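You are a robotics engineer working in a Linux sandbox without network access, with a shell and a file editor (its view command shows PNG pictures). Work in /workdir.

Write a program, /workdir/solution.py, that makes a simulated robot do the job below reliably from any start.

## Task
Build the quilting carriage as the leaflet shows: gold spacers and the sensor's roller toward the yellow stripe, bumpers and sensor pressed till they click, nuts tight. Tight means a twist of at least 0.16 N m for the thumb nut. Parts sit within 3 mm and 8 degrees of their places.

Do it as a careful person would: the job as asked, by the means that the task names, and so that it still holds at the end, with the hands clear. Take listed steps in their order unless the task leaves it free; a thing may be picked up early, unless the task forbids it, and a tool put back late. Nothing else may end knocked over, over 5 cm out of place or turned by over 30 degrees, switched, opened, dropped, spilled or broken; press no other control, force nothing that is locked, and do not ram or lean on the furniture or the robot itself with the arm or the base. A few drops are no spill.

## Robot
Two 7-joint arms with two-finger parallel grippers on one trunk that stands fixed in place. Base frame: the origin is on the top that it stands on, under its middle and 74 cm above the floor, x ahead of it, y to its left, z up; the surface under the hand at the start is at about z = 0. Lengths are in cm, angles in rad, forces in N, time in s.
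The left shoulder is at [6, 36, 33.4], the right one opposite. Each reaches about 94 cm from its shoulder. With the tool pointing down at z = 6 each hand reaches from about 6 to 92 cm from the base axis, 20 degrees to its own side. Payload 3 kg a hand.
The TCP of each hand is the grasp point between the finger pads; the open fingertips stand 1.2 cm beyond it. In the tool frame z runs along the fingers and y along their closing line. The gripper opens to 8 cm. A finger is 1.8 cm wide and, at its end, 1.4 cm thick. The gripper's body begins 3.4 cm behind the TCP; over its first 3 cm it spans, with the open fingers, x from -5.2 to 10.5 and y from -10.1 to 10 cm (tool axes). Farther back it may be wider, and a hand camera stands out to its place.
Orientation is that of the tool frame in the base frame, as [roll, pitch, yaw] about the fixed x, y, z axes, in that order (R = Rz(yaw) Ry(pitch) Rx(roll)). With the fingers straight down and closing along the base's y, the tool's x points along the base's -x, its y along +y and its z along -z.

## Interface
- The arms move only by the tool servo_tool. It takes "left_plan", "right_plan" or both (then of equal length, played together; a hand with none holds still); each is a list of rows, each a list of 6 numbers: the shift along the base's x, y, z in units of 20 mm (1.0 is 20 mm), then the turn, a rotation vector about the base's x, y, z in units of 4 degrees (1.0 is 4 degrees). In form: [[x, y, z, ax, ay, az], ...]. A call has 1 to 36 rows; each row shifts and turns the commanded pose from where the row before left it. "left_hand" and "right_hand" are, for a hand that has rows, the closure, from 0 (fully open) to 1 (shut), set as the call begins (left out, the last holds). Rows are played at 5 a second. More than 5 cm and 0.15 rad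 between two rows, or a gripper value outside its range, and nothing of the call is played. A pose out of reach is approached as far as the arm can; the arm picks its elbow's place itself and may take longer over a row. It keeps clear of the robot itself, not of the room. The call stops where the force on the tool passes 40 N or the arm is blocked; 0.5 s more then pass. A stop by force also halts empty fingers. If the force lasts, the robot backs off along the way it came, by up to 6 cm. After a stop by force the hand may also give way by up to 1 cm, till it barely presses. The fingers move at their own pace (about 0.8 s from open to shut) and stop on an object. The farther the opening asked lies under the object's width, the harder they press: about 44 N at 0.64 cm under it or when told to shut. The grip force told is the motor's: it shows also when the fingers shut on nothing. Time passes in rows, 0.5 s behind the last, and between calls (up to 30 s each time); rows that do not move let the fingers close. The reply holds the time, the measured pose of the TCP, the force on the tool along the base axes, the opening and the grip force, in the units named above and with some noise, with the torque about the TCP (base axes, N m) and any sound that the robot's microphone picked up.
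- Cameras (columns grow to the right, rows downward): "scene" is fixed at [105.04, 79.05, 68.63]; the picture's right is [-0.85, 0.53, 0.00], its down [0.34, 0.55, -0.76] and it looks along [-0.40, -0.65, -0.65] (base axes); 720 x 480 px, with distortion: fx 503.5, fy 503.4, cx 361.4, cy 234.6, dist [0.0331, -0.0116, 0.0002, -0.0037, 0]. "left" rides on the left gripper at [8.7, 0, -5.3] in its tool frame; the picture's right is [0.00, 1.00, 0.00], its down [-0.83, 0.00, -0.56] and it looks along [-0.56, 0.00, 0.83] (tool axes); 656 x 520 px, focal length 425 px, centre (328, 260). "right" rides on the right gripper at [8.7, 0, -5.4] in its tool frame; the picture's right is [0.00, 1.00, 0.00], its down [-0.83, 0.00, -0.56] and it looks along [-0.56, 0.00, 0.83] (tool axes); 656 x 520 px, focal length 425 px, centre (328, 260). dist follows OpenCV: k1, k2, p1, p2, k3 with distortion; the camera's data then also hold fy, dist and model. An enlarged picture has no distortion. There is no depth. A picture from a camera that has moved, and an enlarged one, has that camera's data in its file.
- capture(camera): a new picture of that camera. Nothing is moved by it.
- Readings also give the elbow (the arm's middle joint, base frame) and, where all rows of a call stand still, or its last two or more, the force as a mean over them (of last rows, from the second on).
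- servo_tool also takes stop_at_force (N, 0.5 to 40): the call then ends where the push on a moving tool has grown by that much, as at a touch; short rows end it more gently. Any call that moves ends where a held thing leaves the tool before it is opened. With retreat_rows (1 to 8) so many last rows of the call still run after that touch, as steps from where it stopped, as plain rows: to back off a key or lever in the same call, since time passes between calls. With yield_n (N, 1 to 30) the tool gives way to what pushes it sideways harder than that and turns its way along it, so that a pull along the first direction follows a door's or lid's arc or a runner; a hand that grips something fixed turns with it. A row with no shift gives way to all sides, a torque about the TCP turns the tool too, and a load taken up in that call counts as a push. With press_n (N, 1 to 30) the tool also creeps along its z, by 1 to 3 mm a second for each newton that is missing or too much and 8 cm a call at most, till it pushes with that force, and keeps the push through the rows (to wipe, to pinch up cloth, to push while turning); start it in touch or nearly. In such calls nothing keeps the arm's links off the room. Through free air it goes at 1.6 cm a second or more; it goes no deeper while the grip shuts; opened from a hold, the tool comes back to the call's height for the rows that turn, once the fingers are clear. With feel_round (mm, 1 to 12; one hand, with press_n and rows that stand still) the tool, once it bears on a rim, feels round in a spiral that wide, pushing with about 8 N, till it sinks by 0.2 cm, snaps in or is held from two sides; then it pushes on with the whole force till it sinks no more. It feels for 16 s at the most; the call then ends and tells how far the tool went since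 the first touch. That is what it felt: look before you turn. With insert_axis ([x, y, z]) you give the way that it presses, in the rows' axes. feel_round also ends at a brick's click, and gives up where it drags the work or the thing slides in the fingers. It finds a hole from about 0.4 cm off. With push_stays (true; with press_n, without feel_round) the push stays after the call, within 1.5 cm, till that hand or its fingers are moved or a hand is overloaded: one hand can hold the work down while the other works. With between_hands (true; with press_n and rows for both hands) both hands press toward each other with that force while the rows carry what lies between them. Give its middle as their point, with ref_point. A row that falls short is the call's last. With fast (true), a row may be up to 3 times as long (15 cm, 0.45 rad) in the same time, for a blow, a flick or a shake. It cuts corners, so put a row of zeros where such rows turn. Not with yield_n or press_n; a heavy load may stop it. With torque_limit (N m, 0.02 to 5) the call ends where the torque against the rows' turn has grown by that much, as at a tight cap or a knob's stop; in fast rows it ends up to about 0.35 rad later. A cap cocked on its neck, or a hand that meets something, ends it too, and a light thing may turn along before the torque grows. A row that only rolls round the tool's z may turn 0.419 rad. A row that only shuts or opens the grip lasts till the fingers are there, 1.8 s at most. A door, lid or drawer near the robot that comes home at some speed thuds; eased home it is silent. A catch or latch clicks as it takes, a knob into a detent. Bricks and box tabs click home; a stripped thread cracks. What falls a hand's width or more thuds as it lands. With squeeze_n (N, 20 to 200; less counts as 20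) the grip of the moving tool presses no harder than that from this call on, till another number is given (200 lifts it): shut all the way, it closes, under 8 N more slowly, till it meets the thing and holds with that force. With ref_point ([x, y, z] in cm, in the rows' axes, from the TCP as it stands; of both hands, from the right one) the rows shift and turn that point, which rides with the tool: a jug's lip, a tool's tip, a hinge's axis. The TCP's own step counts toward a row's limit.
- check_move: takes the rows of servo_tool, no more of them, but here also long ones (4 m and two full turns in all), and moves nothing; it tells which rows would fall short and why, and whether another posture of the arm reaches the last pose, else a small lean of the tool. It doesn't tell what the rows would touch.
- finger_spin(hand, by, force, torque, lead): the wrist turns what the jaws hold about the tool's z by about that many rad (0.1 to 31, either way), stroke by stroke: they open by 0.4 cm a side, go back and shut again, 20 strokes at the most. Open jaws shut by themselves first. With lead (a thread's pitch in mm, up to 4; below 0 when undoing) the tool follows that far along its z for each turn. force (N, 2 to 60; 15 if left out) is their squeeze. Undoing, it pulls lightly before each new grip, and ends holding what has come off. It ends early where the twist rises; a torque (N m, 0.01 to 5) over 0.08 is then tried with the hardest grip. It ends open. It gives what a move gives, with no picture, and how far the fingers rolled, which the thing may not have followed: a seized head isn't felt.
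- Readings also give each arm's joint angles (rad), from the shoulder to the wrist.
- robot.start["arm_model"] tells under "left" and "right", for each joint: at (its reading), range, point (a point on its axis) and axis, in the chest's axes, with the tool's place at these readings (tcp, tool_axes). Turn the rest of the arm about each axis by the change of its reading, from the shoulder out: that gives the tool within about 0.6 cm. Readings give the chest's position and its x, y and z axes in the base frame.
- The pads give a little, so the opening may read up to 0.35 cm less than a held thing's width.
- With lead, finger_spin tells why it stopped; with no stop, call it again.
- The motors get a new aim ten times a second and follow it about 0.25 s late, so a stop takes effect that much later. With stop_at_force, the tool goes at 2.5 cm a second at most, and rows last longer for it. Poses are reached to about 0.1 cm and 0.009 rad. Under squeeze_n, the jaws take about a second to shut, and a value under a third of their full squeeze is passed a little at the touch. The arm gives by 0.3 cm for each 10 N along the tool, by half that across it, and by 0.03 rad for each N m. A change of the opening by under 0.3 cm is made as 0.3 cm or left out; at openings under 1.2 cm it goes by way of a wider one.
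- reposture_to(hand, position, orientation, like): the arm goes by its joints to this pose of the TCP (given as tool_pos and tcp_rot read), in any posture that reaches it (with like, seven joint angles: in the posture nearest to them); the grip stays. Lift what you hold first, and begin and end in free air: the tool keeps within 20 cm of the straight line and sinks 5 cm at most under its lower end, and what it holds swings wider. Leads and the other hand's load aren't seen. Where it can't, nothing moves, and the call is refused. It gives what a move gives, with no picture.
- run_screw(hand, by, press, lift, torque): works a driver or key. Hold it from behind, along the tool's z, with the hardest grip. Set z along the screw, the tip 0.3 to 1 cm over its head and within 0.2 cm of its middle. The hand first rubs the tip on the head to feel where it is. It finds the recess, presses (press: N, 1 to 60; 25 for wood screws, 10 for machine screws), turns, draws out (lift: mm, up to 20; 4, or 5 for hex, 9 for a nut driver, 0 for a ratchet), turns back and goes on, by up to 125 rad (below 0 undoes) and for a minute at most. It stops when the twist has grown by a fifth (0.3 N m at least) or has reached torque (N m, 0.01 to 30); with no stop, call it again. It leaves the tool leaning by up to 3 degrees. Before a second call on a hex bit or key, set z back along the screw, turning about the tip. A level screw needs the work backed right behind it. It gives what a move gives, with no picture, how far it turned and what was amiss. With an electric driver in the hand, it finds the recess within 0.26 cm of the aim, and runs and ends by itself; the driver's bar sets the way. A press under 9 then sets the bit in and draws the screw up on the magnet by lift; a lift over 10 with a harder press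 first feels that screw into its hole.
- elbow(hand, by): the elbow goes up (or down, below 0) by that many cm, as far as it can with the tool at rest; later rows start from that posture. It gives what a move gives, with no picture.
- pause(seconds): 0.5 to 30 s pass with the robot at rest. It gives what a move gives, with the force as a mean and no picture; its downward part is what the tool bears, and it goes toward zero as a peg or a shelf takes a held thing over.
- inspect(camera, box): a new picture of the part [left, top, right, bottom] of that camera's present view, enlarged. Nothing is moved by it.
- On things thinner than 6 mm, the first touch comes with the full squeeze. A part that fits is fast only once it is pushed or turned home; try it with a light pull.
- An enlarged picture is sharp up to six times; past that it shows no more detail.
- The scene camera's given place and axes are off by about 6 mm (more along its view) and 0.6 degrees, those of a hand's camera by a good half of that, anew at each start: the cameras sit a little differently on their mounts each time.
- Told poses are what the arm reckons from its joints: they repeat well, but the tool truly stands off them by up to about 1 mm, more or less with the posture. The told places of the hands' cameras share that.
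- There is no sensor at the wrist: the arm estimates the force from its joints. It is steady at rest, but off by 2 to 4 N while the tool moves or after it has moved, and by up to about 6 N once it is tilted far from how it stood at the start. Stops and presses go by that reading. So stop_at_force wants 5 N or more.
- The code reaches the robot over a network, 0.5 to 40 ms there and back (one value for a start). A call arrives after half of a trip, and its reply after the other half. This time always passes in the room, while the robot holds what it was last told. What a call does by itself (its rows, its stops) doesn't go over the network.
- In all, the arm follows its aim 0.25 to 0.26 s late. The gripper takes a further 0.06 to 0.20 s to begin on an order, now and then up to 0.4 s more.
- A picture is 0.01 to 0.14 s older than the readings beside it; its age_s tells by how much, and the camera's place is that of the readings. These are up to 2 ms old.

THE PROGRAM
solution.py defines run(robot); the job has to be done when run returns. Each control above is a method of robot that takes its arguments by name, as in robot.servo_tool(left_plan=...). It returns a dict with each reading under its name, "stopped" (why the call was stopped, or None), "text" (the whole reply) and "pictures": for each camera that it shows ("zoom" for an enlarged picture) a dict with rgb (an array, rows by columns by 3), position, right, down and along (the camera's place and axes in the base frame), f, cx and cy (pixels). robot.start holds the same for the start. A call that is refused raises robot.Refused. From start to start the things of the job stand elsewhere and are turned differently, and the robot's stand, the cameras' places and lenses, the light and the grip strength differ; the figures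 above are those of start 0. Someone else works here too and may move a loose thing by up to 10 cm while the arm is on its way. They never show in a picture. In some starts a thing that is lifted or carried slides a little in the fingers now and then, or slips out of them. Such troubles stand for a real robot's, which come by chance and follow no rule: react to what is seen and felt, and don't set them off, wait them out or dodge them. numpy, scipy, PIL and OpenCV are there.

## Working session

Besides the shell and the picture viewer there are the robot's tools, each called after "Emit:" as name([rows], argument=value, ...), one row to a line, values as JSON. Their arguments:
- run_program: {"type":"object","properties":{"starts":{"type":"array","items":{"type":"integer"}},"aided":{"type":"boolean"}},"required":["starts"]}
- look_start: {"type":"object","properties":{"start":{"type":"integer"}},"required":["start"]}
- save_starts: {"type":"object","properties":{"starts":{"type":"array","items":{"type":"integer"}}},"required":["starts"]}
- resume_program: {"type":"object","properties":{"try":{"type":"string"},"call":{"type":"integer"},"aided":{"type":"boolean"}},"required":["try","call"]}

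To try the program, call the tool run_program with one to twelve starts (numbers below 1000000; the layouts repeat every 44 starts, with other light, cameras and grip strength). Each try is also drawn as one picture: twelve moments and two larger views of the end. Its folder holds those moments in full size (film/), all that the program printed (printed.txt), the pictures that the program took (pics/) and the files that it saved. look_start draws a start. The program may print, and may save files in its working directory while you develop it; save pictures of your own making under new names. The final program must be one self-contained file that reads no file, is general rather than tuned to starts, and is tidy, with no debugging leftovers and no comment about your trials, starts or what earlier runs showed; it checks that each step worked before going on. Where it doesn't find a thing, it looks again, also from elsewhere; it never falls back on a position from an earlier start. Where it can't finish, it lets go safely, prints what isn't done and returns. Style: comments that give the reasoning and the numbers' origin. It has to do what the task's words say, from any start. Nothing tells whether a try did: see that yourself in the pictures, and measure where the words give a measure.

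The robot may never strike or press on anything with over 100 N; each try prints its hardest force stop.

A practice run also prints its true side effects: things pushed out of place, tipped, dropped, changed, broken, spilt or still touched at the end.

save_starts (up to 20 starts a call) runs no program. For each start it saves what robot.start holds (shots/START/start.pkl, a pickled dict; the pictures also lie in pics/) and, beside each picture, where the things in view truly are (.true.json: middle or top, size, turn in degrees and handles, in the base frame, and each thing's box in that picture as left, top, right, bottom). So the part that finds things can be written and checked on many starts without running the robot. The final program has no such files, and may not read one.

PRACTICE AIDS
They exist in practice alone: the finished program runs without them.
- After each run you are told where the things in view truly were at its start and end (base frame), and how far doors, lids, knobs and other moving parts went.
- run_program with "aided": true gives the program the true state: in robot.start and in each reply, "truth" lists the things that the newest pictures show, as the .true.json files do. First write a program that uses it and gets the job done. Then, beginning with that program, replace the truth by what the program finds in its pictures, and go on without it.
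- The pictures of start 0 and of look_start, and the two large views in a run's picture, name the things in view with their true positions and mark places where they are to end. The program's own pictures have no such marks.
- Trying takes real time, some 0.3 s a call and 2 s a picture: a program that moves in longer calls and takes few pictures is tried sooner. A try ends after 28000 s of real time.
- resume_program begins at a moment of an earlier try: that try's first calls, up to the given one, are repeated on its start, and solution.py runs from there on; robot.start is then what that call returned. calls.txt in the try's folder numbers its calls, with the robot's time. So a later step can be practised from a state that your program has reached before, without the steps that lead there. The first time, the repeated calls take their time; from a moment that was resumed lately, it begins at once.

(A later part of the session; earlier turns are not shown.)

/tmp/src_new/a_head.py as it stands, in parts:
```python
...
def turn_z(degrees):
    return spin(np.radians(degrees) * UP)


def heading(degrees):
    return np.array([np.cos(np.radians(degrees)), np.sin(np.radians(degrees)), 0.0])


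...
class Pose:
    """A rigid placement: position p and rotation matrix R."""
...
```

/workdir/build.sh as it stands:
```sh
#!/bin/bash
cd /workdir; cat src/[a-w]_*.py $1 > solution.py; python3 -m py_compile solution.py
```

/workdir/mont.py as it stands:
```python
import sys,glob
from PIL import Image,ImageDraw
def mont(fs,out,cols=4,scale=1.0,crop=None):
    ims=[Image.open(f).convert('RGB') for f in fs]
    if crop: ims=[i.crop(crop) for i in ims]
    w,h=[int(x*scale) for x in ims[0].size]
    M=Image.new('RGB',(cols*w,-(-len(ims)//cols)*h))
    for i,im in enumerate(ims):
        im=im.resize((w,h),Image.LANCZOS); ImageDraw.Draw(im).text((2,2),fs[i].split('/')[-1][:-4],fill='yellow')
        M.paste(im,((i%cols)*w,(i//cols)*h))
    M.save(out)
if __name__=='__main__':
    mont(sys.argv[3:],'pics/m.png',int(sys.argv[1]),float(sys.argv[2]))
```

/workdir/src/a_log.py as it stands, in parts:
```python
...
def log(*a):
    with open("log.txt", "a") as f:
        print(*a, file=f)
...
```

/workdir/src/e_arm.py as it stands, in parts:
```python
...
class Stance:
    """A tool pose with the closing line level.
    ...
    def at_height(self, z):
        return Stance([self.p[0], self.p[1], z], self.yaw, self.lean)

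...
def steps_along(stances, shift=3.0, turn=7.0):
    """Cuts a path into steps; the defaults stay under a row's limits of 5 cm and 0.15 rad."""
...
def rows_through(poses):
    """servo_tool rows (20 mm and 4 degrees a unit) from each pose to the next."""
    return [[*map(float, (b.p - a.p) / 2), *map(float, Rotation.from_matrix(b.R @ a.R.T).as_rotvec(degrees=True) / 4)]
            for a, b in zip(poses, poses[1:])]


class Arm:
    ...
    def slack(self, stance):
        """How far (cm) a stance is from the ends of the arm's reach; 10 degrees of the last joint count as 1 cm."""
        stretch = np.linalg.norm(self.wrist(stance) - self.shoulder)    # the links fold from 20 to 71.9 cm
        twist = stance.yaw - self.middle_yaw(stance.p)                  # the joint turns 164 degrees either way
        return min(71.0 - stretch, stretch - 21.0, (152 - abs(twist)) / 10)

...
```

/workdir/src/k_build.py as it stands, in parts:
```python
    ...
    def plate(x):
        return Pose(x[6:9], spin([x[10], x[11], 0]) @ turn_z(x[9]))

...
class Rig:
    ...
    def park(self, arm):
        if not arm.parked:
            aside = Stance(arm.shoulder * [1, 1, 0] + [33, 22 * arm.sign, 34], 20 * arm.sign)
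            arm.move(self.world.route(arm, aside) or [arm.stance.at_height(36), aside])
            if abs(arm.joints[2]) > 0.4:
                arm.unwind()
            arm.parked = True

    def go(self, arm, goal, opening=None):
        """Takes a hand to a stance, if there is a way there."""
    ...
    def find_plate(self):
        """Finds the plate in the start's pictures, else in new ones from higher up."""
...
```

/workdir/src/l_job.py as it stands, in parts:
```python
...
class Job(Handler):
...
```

View /workdir/pics/m.png

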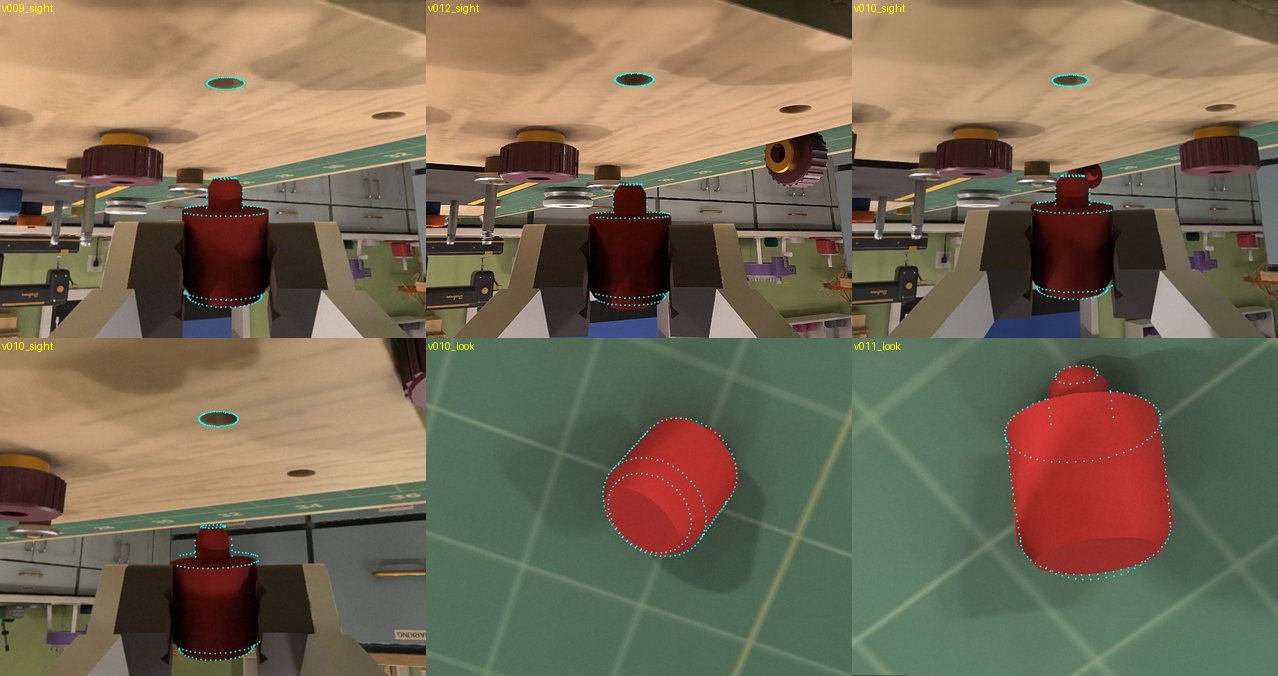

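```bash
cd /workdir && for s in 44 7; do echo "## $s"; grep -v "^   [lr] " runs/021_start$s/log.txt | grep -B9 -A14 "TROUBLE no [rg]" | cut -c1-260; done; echo '## 42'; grep -v "^   [lr] " runs/021_start42/log.txt | awk '/===== wheel/{p=1} p' | cut -c1-200 | head -90
```

```text
## 44
    [v033]
===== round spacer at (-5.5, -7.5) on the plate 293.6 805
look round spacer 0.58 [ 67.16 -23.86   1.82] 88 1
    [v034]
look round spacer 0.55 [ 68.14 -23.24   1.82] 88 2
    [v035]
ELBOW right 0.6718789766924402 [-0.169, 0.515, 0.4, 2.018, -0.546, 0.557, -2.168]
look round spacer 0.49 [ 68.52 -23.36   1.12] 51 3
    [v036]
TROUBLE no round spacer where one was expected
plate 0.93 [55.87 14.09 -0.01] 0.19
leaflet 1.86 [33.68 10.99  0.  ] -5.8
survey [('roun', 0.69, [69.0, -23.0]), ('roun', 0.63, [83.0, 18.0]), ('roun', 0.55, [83.0, 36.0]), ('whee', 0.97, [51.0, -21.0]), ('whee', 0.96, [48.0, -4.0]), ('whee', 0.96, [54.0, -32.0]), ('whee', 0.93, [71.0, 4.0]), ('wash', 0.86, [58.0, 34.0]), ('wash', 0
===== round spacer at (-5.5, -7.5) on the plate 391.6 925
look round spacer 0.67 [ 67.49 -23.09   1.84] 85 1
    [v037]
look round spacer 0.6 [ 69.3  -23.25   1.  ] 90 2
    [v038]
look round spacer 0.94 [ 69.07 -23.01   1.04] 89 3
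    [v039]
plan right [ 69.21 -23.03   2.05] -6 -25.0 3.2 0.75  (array([ 60.68, -10.01,   2.51]), 0, 46.0, 20, None) 969
look round spacer 1.04 [ 69.08 -23.02   1.01] 89 1
    [v040]
look round spacer 1.3 [ 59.92 -10.03   1.4 ] 0 1
## 7
VERIFY gold spacer at (5.5, 7.5) on the plate 0.83 [-0.04 -0.02  0.  ] 0.0 28
    [v024]
===== gold spacer at (5.5, -7.5) on the plate 309.9 656
look gold spacer 0.4 [64.34  3.09  0.92] 20 1
    [v025]
look gold spacer 0.56 [63.48  3.75  2.12] 89 2
    [v026]
look gold spacer 0.33 [64.23  2.42  0.6 ] 0 3
    [v027]
TROUBLE no gold spacer where one was expected
plate 0.97 [55.85 13.99  0.  ] 0.14
UNWIND left 0.05389032974393615 [-0.574, -0.468, -0.014, 2.525, -0.005, 1.086, -0.234] 337.2
leaflet 1.86 [35.71 16.42  0.  ] 3.1
survey [('gold', 0.97, [42.0, 5.0]), ('gold', 0.49, [42.0, 64.0]), ('gold', 0.46, [64.0, 25.0]), ('roun', 0.86, [40.0, 10.0]), ('roun', 0.85, [42.0, 17.0]), ('roun', 0.48, [25.0, 38.0]), ('roun', 0.45, [49.0, 17.0]), ('whee', 0.97, [32.0, -11.0]), ('whee', 0.9
===== gold spacer at (5.5, -7.5) on the plate 351.2 782
look gold spacer 1.39 [42.25  5.01  0.6 ] 0 1
    [v028]
plan right [42.25  5.01  1.46] 183 0.0 3.2 0.36  None 799
ELBOW right 0.7797990580206218 [0.414, 0.511, 0.405, 2.201, -0.41, 0.503, -2.068]
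look gold spacer 1.49 [42.18  4.94  0.59] 0 1
    [v029]
grip 0.97 [0.   0.04 0.  ] 0.5 alt 0.98 [-0.    0.04  0.01] 0.5
sight 0.88 [0.07 0.02 0.  ]
    [v030]
## 42
===== wheel at (5.5, 7.5) on the plate 432.6 1119
look wheel 1.36 [ 28.61 -21.7    1.6 ] 0 1
    [v042]
plan left [ 28.61 -21.7    2.26] -45 0.0 6.0 0.19  None 1126
look wheel 1.42 [ 28.64 -21.72   1.59] 0 1
    [v043]
grip 0.87 [-0.01 -0.07 -0.05] 0.4 alt 0.87 [ 0.01 -0.07 -0.07] 0.5
sight 0.83 [-0.07  0.12  0.  ]
    [v044]
axis 0.9 0.02
VERIFY wheel at (5.5, 7.5) on the plate 0.87 [-0.04  0.14 -0.  ] 0.1 0
    [v045]
===== wheel at (5.5, -7.5) on the plate 460.3 1195
look wheel 1.25 [16.54 -8.98  1.36] 15 1
    [v046]
plan left [16.54 -8.98  2.24] -66 0.0 6.0 0.17  (array([ 21.53, -16.34,   2.55]), -60, 16.0, 1, None) 1205
look wheel 1.31 [16.57 -8.98  1.27] 12 1
    [v047]
ELBOW left 0.48711295797541965 [0.944, 0.595, 0.33, 2.004, -0.176, 0.845, 0.333]
look wheel 1.29 [ 21.28 -16.36   1.6 ] 0 1
    [v048]
plan left [ 21.28 -16.36   2.26] -75 0.0 6.0 0.19  None 1268
look wheel 1.31 [ 21.28 -16.37   1.59] 0 1
    [v049]
grip 0.85 [-0.01 -0.1   0.02] 0.1 alt 0.85 [-0.02 -0.1   0.02] 0.1
sight 0.87 [-0.1   0.11 -0.  ]
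    [v050]
axis 0.85 0.06
VERIFY wheel at (5.5, -7.5) on the plate 0.78 [-0.02  0.1  -0.  ] 0.1 0
    [v051]
===== wheel at (-5.5, 7.5) on the plate 509.9 1333
look wheel 1.36 [ 14.05 -22.63   1.6 ] 0 1
    [v052]
plan left [ 14.05 -22.63   2.26] -60 0.0 6.0 0.19  None 1537
plan left [ 14.05 -22.63   2.26] -45 0.0 6.0 0.19  None 1601
plan left [ 14.05 -22.63   2.26] -30 0.0 6.0 0.19  None 1660
plan left [ 14.05 -22.63   2.26] -75 0.0 6.0 0.19  None 1718
plan left [ 14.05 -22.63   2.26] -15 0.0 6.0 0.19  None 1774
plan left [ 14.05 -22.63   2.26] -90 0.0 6.0 0.19  None 1832
plan left [ 14.05 -22.63   2.26] 0 0.0 6.0 0.19  None 1891
plan left [ 14.05 -22.63   2.26] -105 0.0 6.0 0.19  None 1952
plan left [ 14.05 -22.63   2.26] -120 0.0 6.0 0.19  None 2010
plan left [ 14.05 -22.63   2.26] -135 0.0 6.0 0.19  None 2065
TROUBLE the fingers cannot get at a wheel
===== wheel at (-5.5, 7.5) on the plate 518.3 2112
look wheel 1.21 [ 19.85 -43.27   0.8 ] 0 1
    [v053]
plan left [ 19.95 -43.45   1.63] -60 -15.0 6.0 1.38  (array([ 27.52, -22.3 ,   2.48]), -60, -15.0, 0, None) 2116
plan left [ 20.03 -43.37   1.63] -30 -15.0 6.0 0.93  (array([ 27.59, -22.23,   2.48]), -30, -15.0, 0, None) 2147
plan right [ 19.94 -43.3    1.73] -15 42.0 6.0 1.16  (array([-8.51, -8.08,  1.78]), 30, 42.0, 0, None) 2165
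look wheel 1.28 [ 19.87 -43.26   0.8 ] 0 1
    [v054]
TROUBLE there is no way to the place for setting a part down
===== wheel at (-5.5, 7.5) on the plate 518.3 2206
look wheel 1.34 [ 14.14 -22.73   1.6 ] 0 1
    [v055]
plan left [ 14.14 -22.73   2.26] -60 0.0 6.0 0.19  None 2266
plan left [ 14.14 -22.73   2.26] -45 0.0 6.0 0.19  None 2316
plan left [ 14.14 -22.73   2.26] -30 0.0 6.0 0.19  None 2355
plan left [ 14.14 -22.73   2.26] -75 0.0 6.0 0.19  None 2386
plan left [ 14.14 -22.73   2.26] -15 0.0 6.0 0.19  None 2434
plan left [ 14.14 -22.73   2.26] 0 0.0 6.0 0.19  None 2468
plan left [ 14.14 -22.73   2.26] -90 0.0 6.0 0.19  None 2500
plan left [ 14.14 -22.73   2.26] -105 0.0 6.0 0.19  None 2564
plan left [ 14.14 -22.73   2.26] -120 0.0 6.0 0.19  None 2642
plan left [ 14.14 -22.73   2.26] -135 0.0 6.0 0.19  None 2736
TROUBLE the fingers cannot get at a wheel
===== wheel at (-5.5, 7.5) on the plate 572.1 2845
look wheel 1.24 [ 19.89 -43.34   0.8 ] 0 1
    [v056]
plan left [ 19.94 -43.53   1.63] -75 -15.0 6.0 1.42  (array([ 27.41, -22.33,   2.48]), -90, -15.0, 0, None) 3082
plan right [ 19.98 -43.36   1.73] -15 42.0 6.0 1.16  (array([-8.51, -8.08,  1.78]), 30, 42.0, 0, None) 3119
look wheel 1.29 [ 19.92 -43.33   0.8 ] 0 1
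    [v057]
TROUBLE there is no way to the place for setting a part down
===== wheel at (-5.5, 7.5) on the plate 585.4 3172
look wheel 1.34 [ 14.08 -22.73   1.6 ] 0 1
    [v058]
plan left [ 14.08 -22.73   2.26] -60 0.0 6.0 0.19  None 3205
plan left [ 14.08 -22.73   2.26] -45 0.0 6.0 0.19  None 3224
plan left [ 14.08 -22.73   2.26] -30 0.0 6.0 0.19  None 3235
plan left [ 14.08 -22.73   2.26] -75 0.0 6.0 0.19  None 3245
plan left [ 14.08 -22.73   2.26] -15 0.0 6.0 0.19  None 3265
plan left [ 14.08 -22.73   2.26] -90 0.0 6.0 0.19  None 3277
plan left [ 14.08 -22.73   2.26] 0 0.0 6.0 0.19  None 3296
plan left [ 14.08 -22.73   2.26] -105 0.0 6.0 0.19  None 3307
plan left [ 14.08 -22.73   2.26] -120 0.0 6.0 0.19  None 3335
plan left [ 14.08 -22.73   2.26] -135 0.0 6.0 0.19  None 3365
TROUBLE the fingers cannot get at a wheel
===== wheel at (-5.5, 7.5) on the plate 625.5 3399
```

View /workdir/runs/021_start42/film.png

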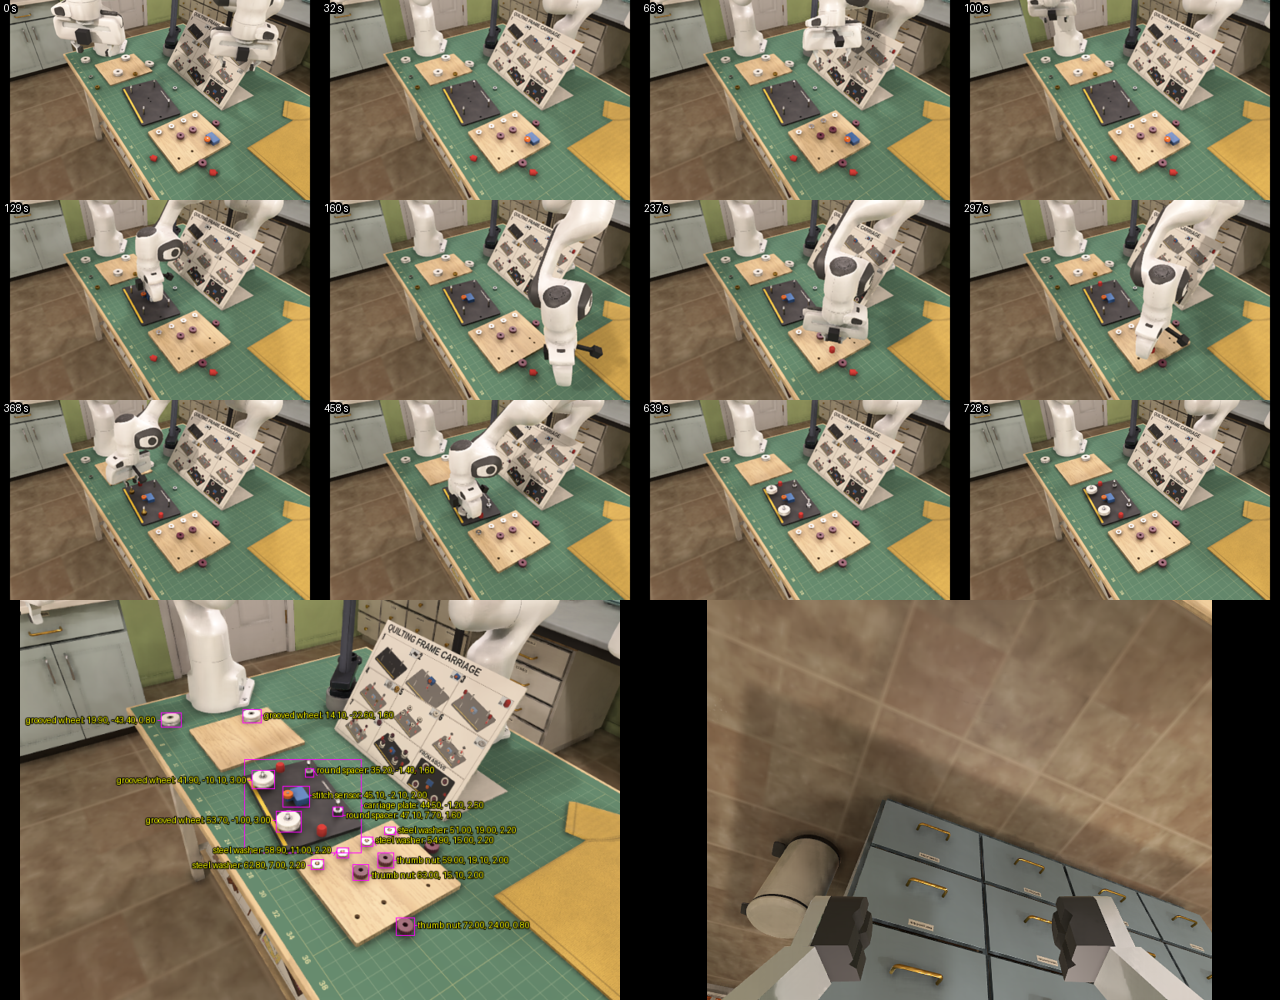

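```bash
cd /workdir && cat > src/x_reach.py <<'E'


def run(robot):
    job = Job(robot)
    job.find_plate()
    world = job.world
    world.leaflet = world.plate.pose @ Pose([-21, 0, 0], turn_z(8))
    left, right = job.arms
    job.park(right)
    log("parked", right.joints, right.elbow)
    log(job.go(left, Stance([28, -15, 14], -60)))

    def ask(arm, stances):
        steps = steps_along([arm.stance] + stances, shift=15, turn=45)
        t = robot.check_move(**{arm.side + "_plan": rows_through([arm.aim] + [s.pose for s in steps])})["text"]
        return t

    for p in ([14.05, -22.63], [19.9, -43.3]):
        for yaw in range(-210, 61, 30):
            for lean in (0,):
                s = Stance([*p, 2.3], yaw, lean)
                log(p, yaw, lean, round(left.slack(s), 1), ask(left, [s.at_height(14), s])[:330])
    for b in (90, 60, 30):
        for d in (16, 18, 20, 22, 25):
            p = right.shoulder + d * heading(b)
            row = ""
            for yaw in range(-210, 61, 30):
                s = Stance([*p[:2], 2.3], yaw)
                row += "-" if left.slack(s) < 0 else "x" if "would fall short" in ask(left, [s.at_height(14), s]) else "o"
            log("L", b, d, row)
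    for p in ([0, -12], [5, -10], [10, -5], [15, -5], [10, 0], [15, 0], [20, 0]):
        row = ""
        for yaw in range(-210, 61, 30):
            s = Stance([*p[:2], 2.3], yaw)
            row += "-" if left.slack(s) < 0 else "x" if "would fall short" in ask(left, [s.at_height(14), s]) else "o"
        log("Lmast", p, row)
    job.park(left)
    log(job.go(right, Stance([35, -25, 14], 20)))
    for d in (13, 16, 19, 22, 25, 28, 31):
        p = right.shoulder + d * heading(59)
        for dy in (0, 40, -40):
            row = ""
            for lean in (0, 15, 30, 42, 51):
                s = Stance([*p[:2], 2.3], 59 + dy, lean)
                t = ask(right, [s.at_height(9), s])
                row += f" {'x' if 'would fall short' in t else 'o'}{right.slack(s):5.1f}"
            log("R", d, dy, row, t[:200] if dy == 0 else "")
E
./build.sh src/x_reach.py; python3 mont.py 3 0.65 runs/021_start44/v03[4-9]_look.jpg
```

```text
(no output)
```

Emit:
run_program(starts=[42])

```text
start 42: the program ran to its end; ended at 23 s after 316 calls; force stops 0; side effects: none; picture: runs/022_start42/film.png
truly, at the start (base frame, cm): carriage plate middle [44.5, -1.3, 2.5], turned 37.0 degrees; hexagonal spacer middle [41.0, -27.1, 0.6], turned -37.0 degrees; steel washer middle [62.9, 7.1, 2.2], turned 45.0 degrees; grooved wheel middle [14.1, -22.6, 1.6], turned 45.0 degrees; hexagonal spacer middle [27.4, -13.2, 1.4], turned 82.0 degrees; grooved wheel middle [19.9, -43.3, 0.8], turned -30.0 degrees; steel washer middle [58.9, 11.1, 2.2], turned 45.0 degrees; round spacer middle [33.7, 7.9, 0.6], turned -83.0 degrees; steel washer middle [54.9, 15.0, 2.2], turned 45.0 degrees; grooved wheel middle [28.6, -21.6, 1.6], turned -154.0 degrees; round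 spacer middle [33.9, -33.6, 0.6], turned -177.0 degrees; grooved wheel middle [16.6, -8.8, 1.3], turned -112.0 degrees; steel washer middle [51.0, 19.0, 2.2], turned 45.0 degrees; thumb nut middle [72.0, 24.0, 0.8], turned 49.0 degrees; stitch sensor middle [62.4, 25.7, 2.2], turned 45.0 degrees; thumb nut middle [63.0, 15.2, 2.0], turned 45.0 degrees
truly, at the end (base frame, cm): carriage plate middle [44.5, -1.3, 2.5], turned 37.0 degrees; hexagonal spacer middle [41.0, -27.1, 0.6], turned -37.0 degrees; steel washer middle [62.9, 7.1, 2.2], turned 45.0 degrees; grooved wheel middle [14.1, -22.6, 1.6], turned 45.0 degrees; hexagonal spacer middle [27.4, -13.2, 1.4], turned 82.0 degrees; grooved wheel middle [19.9, -43.3, 0.8], turned -30.0 degrees; steel washer middle [58.9, 11.1, 2.2], turned 45.0 degrees; round spacer middle [33.7, 7.9, 0.6], turned -83.0 degrees; steel washer middle [54.9, 15.0, 2.2], turned 45.0 degrees; grooved wheel middle [28.6, -21.6, 1.6], turned -154.0 degrees; round spacer middle [33.9, -33.6, 0.6], turned -177.0 degrees; grooved wheel middle [16.6, -8.8, 1.3], turned -112.0 degrees; steel washer middle [51.0, 19.0, 2.2], turned 45.0 degrees; thumb nut middle [72.0, 24.0, 0.8], turned 49.0 degrees; stitch sensor middle [62.4, 25.7, 2.2], turned 45.0 degrees; thumb nut middle [63.0, 15.2, 2.0], turned 45.0 degrees
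```

View /workdir/pics/m.png

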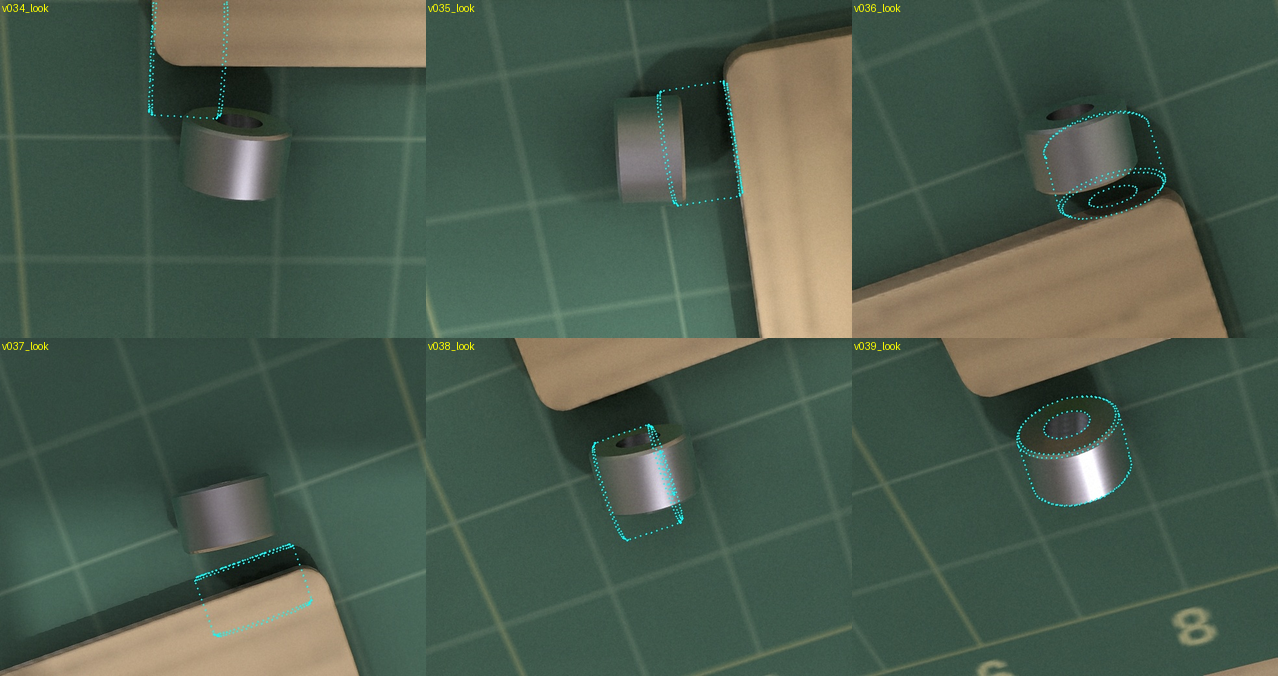

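```bash
cd /workdir && grep -v "^   [lr] " runs/022_start42/log.txt | cut -c1-400; ls runs/021_start44/pics | head -8; cat runs/021_start44/pics/$(ls runs/021_start44/pics | grep zoom.json | head -1); cat tools.py | head -60
```

```text
parked [-0.161, -0.51, -0.394, 2.522, -0.206, 1.107, -0.068] [-3.21, -37.69, 64.71]
True
[14.05, -22.63] -210 0 6.9 left hand would fall short: row 4, 5 (row 4: the arm would meet the other arm; short by 2.2 cm and 0.367 rad; no clear posture reaches the last pose from here)
[14.05, -22.63] -180 0 9.9 left hand would fall short: row 3, 4 (row 3: the arm would meet the other arm; short by 2.2 cm and 0.297 rad; no clear posture reaches the last pose from here)
[14.05, -22.63] -150 0 12.9 left hand would fall short: row 2, 3 (row 2: the arm would meet the other arm; short by 2.2 cm and 0.227 rad; another posture of the arm reaches the last pose)
[14.05, -22.63] -120 0 14.5 left hand would fall short: row 2, 3 (row 2: the arm would meet the other arm; short by 2.2 cm and 0.14 rad; another posture of the arm reaches the last pose)
[14.05, -22.63] -90 0 11.5 left hand would fall short: row 2, 3 (row 2: the arm would meet the other arm; short by 2.2 cm and 0.07 rad; another posture of the arm reaches the last pose)
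[14.05, -22.63] -60 0 8.5 left hand would fall short: row 2, 3 (row 2: the arm would meet the other arm; short by 2.4 cm and 0.0 rad; no clear posture reaches the last pose from here; it does with the tool turned by [-0.506, 0.14, 0.0] rad about the base axes)
[14.05, -22.63] -30 0 5.5 left hand would fall short: row 2, 3 (row 2: the arm would meet the other arm; short by 2.4 cm and 0.07 rad; no clear posture reaches the last pose from here)
[14.05, -22.63] 0 0 2.5 left hand would fall short: row 2, 3 (row 2: the arm would meet the other arm; short by 2.4 cm and 0.157 rad; no clear posture reaches the last pose from here; it does with the tool turned by [-0.367, 0.367, 0.0] rad about the base axes)
[14.05, -22.63] 30 0 -0.5 left hand would fall short: row 2, 3 (row 2: the arm would meet the other arm; short by 2.3 cm and 0.244 rad; no clear posture reaches the last pose from here; it does with the tool turned by [-0.506, 0.14, 0.0] rad about the base axes)
[14.05, -22.63] 60 0 -3.5 left hand would fall short: row 3, 4 (row 3: the arm would meet the other arm; short by 2.2 cm and 0.279 rad; no clear posture reaches the last pose from here)
[19.9, -43.3] -210 0 -1.5 left hand would fall short: row 3, 4, 5 (row 3: the arm would meet the other arm; short by 3.0 cm and 0.279 rad; no clear posture reaches the last pose from here; it does with the tool turned by [-0.454, 0.262, 0.0] rad about the base axes)
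[19.9, -43.3] -180 0 -1.5 left hand would fall short: row 2, 3, 4 (row 2: the arm would meet the other arm; short by 1.0 cm and 0.07 rad; no clear posture reaches the last pose from here)
[19.9, -43.3] -150 0 -1.5 left hand would fall short: row 2, 3 (row 2: the arm would meet the other arm; short by 11.0 cm and 0.593 rad; no clear posture reaches the last pose from here)
[19.9, -43.3] -120 0 -1.5 left hand would fall short: row 2, 3 (row 2: the arm would meet the other arm; short by 11.0 cm and 0.401 rad; no clear posture reaches the last pose from here)
[19.9, -43.3] -90 0 -1.5 left hand would fall short: row 2, 3 (row 2: the arm would meet the other arm; short by 11.1 cm and 0.192 rad; no clear posture reaches the last pose from here)
[19.9, -43.3] -60 0 -1.5 left hand would fall short: row 2, 3 (row 2: the arm would meet the other arm; short by 11.1 cm and 0.0 rad; no clear posture reaches the last pose from here)
[19.9, -43.3] -30 0 -1.5 left hand would fall short: row 2, 3 (row 2: the arm would meet the other arm; short by 11.1 cm and 0.192 rad; no clear posture reaches the last pose from here)
[19.9, -43.3] 0 0 -1.5 left hand would fall short: row 2, 3 (row 2: the arm would meet the other arm; short by 11.1 cm and 0.401 rad; no clear posture reaches the last pose from here)
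[19.9, -43.3] 30 0 -1.5 left hand would fall short: row 2, 3 (row 2: the arm would meet the other arm; short by 11.1 cm and 0.593 rad; no clear posture reaches the last pose from here)
[19.9, -43.3] 60 0 -3.3 left hand would fall short: row 2, 3, 4 (row 2: the arm would meet the other arm; short by 2.0 cm and 0.14 rad; no clear posture reaches the last pose from here)
L 90 16 xxxxxxxx--
L 90 18 xxxxxxxx--
L 90 20 oxooooox--
L 90 22 ooooooox--
L 90 25 ooxooxox--
L 60 16 xxxxxxxx--
L 60 18 xxoooxxx--
L 60 20 xoooooxo--
L 60 22 oooooooo--
L 60 25 ooooooooo-
L 30 16 xoooxxxx--
L 30 18 xoooxxxxx-
L 30 20 oooooxoox-
L 30 22 ooooooooo-
L 30 25 ooooooooo-
Lmast [0, -12] xxxxxxxx--
Lmast [5, -10] oxxooxox--
Lmast [10, -5] oooxxoxo--
Lmast [15, -5] oooooooo--
Lmast [10, 0] oooxxxox--
Lmast [15, 0] ooooooooo-
Lmast [20, 0] ooooooooo-
True
R 13 0  x -9.8 x -7.8 x -3.0 x  1.6 o  5.1 every row is in reach
R 13 40  x -9.8 x -8.3 x -4.2 x  0.1 x  3.4 
R 13 -40  x -9.8 x -8.3 x -4.2 x  0.1 x  3.4 
R 16 0  x -8.4 x -5.4 x -0.3 o  4.3 o  7.8 every row is in reach
R 16 40  x -8.4 x -6.1 o -1.7 o  2.6 o  5.9 
R 16 -40  x -8.4 x -6.1 o -1.7 o  2.6 o  5.9 
R 19 0  x -6.4 x -2.9 o  2.4 o  7.1 o 10.6 every row is in reach
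R 19 40  x -6.4 x -3.6 o  0.9 o  5.2 o  8.5 
R 19 -40  x -6.4 x -3.6 o  0.9 o  5.2 o  6.7 
R 22 0  x -4.2 o -0.2 o  5.2 o  9.9 o 10.7 every row is in reach
R 22 40  x -4.2 o -1.0 o  3.6 o  7.8 o 11.1 
R 22 -40  x -4.2 o -1.0 o  3.6 o  6.7 o  6.7 
R 25 0  x -1.7 o  2.6 o  8.1 o 10.7 o 10.7 every row is in reach
R 25 40  x -1.7 o  1.7 o  6.3 o 10.5 o 13.7 
R 25 -40  x -1.7 o  1.7 o  6.3 o  6.7 o  6.7 
R 28 0  o  0.8 o  5.4 o 10.7 o 10.7 o 10.7 every row is in reach
R 28 40  o  0.8 o  4.4 o  9.1 o 13.3 o 14.7 
R 28 -40  o  0.8 o  4.4 o  6.7 o  6.7 o  6.7 
R 31 0  o  3.5 o  8.2 o 10.7 o 10.7 o 10.7 every row is in reach
R 31 40  o  3.5 o  7.2 o 11.9 o 14.7 o 14.7 
R 31 -40  o  3.5 o  6.7 o  6.7 o  6.7 o  6.7 
000_left.json
000_left.png
000_right.json
000_right.png
000_scene.json
000_scene.png
006_right.json
006_right.png
{"position": [54.35, 50.51, 20.44], "right": [0.6426, -0.7663, 0.002], "down": [-0.6999, -0.5859, 0.4088], "along": [-0.3119, -0.2641, -0.9127], "f": 854.7, "cx": 324.0, "cy": 368.7, "age_s": 0.048}import pickle,json,time,glob,sys
import numpy as np, cv2
exec(''.join(open(f).read() for f in sorted(glob.glob('/workdir/src/[a-w]_*.py'))))
np.set_printoptions(suppress=True,precision=3,linewidth=170)
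def mkview(rgb,p,R,f,tp=None,tR=None,c=(328,260),corr=Pose(),gap=8):
    return View(dict(rgb=rgb,position=p,right=R[:,0],down=R[:,1],along=R[:,2],f=f,cx=c[0],cy=c[1]),corr,None if tp is None else Pose(tp,tR),gap)
def overlay(v,items,up=1,color=(0,255,255)):
    im=cv2.resize(v.rgb,None,fx=up,fy=up,interpolation=cv2.INTER_CUBIC)
    for shape,pose in items:
        e=shape.outline(pose.local(v.camera.p)); P=pose(e[:,:3]); P=P[v.shows(P)]
        for u in v.project(P): cv2.circle(im,tuple(((u+.5)*up*4-2).astype(int)),4,color,-1,shift=2)
    return im
def sheet(ims,cols,path='/workdir/pics/m.png',size=None):
    if size: ims=[cv2.resize(i,size,interpolation=cv2.INTER_AREA) for i in ims]
    ims=list(ims)+[0*ims[0]]*(-len(ims)%cols)
    cv2.imwrite(path,np.vstack([np.hstack(ims[i:i+cols]) for i in range(0,len(ims),cols)])[...,::-1])
def label(im,t,y=14): 
    cv2.putText(im,str(t),(3,y),0,0.45,(0,0,0),3); cv2.putText(im,str(t),(3,y),0,0.45,(255,255,0),1); return im
```

```bash
cd /workdir && head -5 runs/021_start44/calls.txt | cut -c1-250; grep -n "inspect\|capture" runs/021_start44/calls.txt | sed -n '1,3p;20,26p' | cut -c1-200; ls runs/021_start44/pics | grep json | sed -n '1,30p' | tr '\n' ' '; grep "^calib\|^leaflet" runs/021_start44/log.txt; cat runs/021_start44/pics/006_right.json
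```

```text
1 0.6 s check_move
2 3.1 s servo_tool
3 3.1 s check_move
4 5.3 s servo_tool
5 5.3 s capture
5:5 5.3 s capture
8:8 9.4 s capture
11:11 13.5 s capture
65:65 83.7 s inspect
66:66 84.3 s inspect
70:70 89.6 s inspect
79:79 101.7 s inspect
88:88 113.3 s inspect
91:91 117.3 s inspect
95:95 119.7 s inspect
000_left.json 000_right.json 000_scene.json 006_right.json 009_right.json 013_right.json 016_right.json 020_right.json 026_left.json 030_left.json 033_left.json 037_left.json 041_left.json 045_left.json 049_left.json 053_left.json 056_left.json 059_left.json 063_left.json 066_left.json 069_left.json 073_left.json 077_zoom.json 078_zoom.json 083_zoom.json 094_zoom.json 105_zoom.json 108_zoom.json 113_zoom.json 131_zoom.json calib [-0.29  0.46 -0.15 -0.    0.   -0.   56.01 14.03 -0.02  0.11  0.   -0.  ] 3.02 5
calib [-0.08 -0.13 -0.48 -0.    0.   -0.   56.   13.95 -0.01 -0.02  0.   -0.  ] 1.62 6
leaflet 1.94 [33.97 11.44  0.  ] -5.0
leaflet 1.86 [33.68 10.99  0.  ] -5.8
{"position": [48.73, 20.03, 22.31], "right": [0.6363, 0.7714, 0.0042], "down": [0.6367, -0.5282, 0.5617], "along": [0.4355, -0.3548, -0.8274], "f": 424.7, "cx": 328.0, "cy": 260.0, "age_s": 0.044}
```

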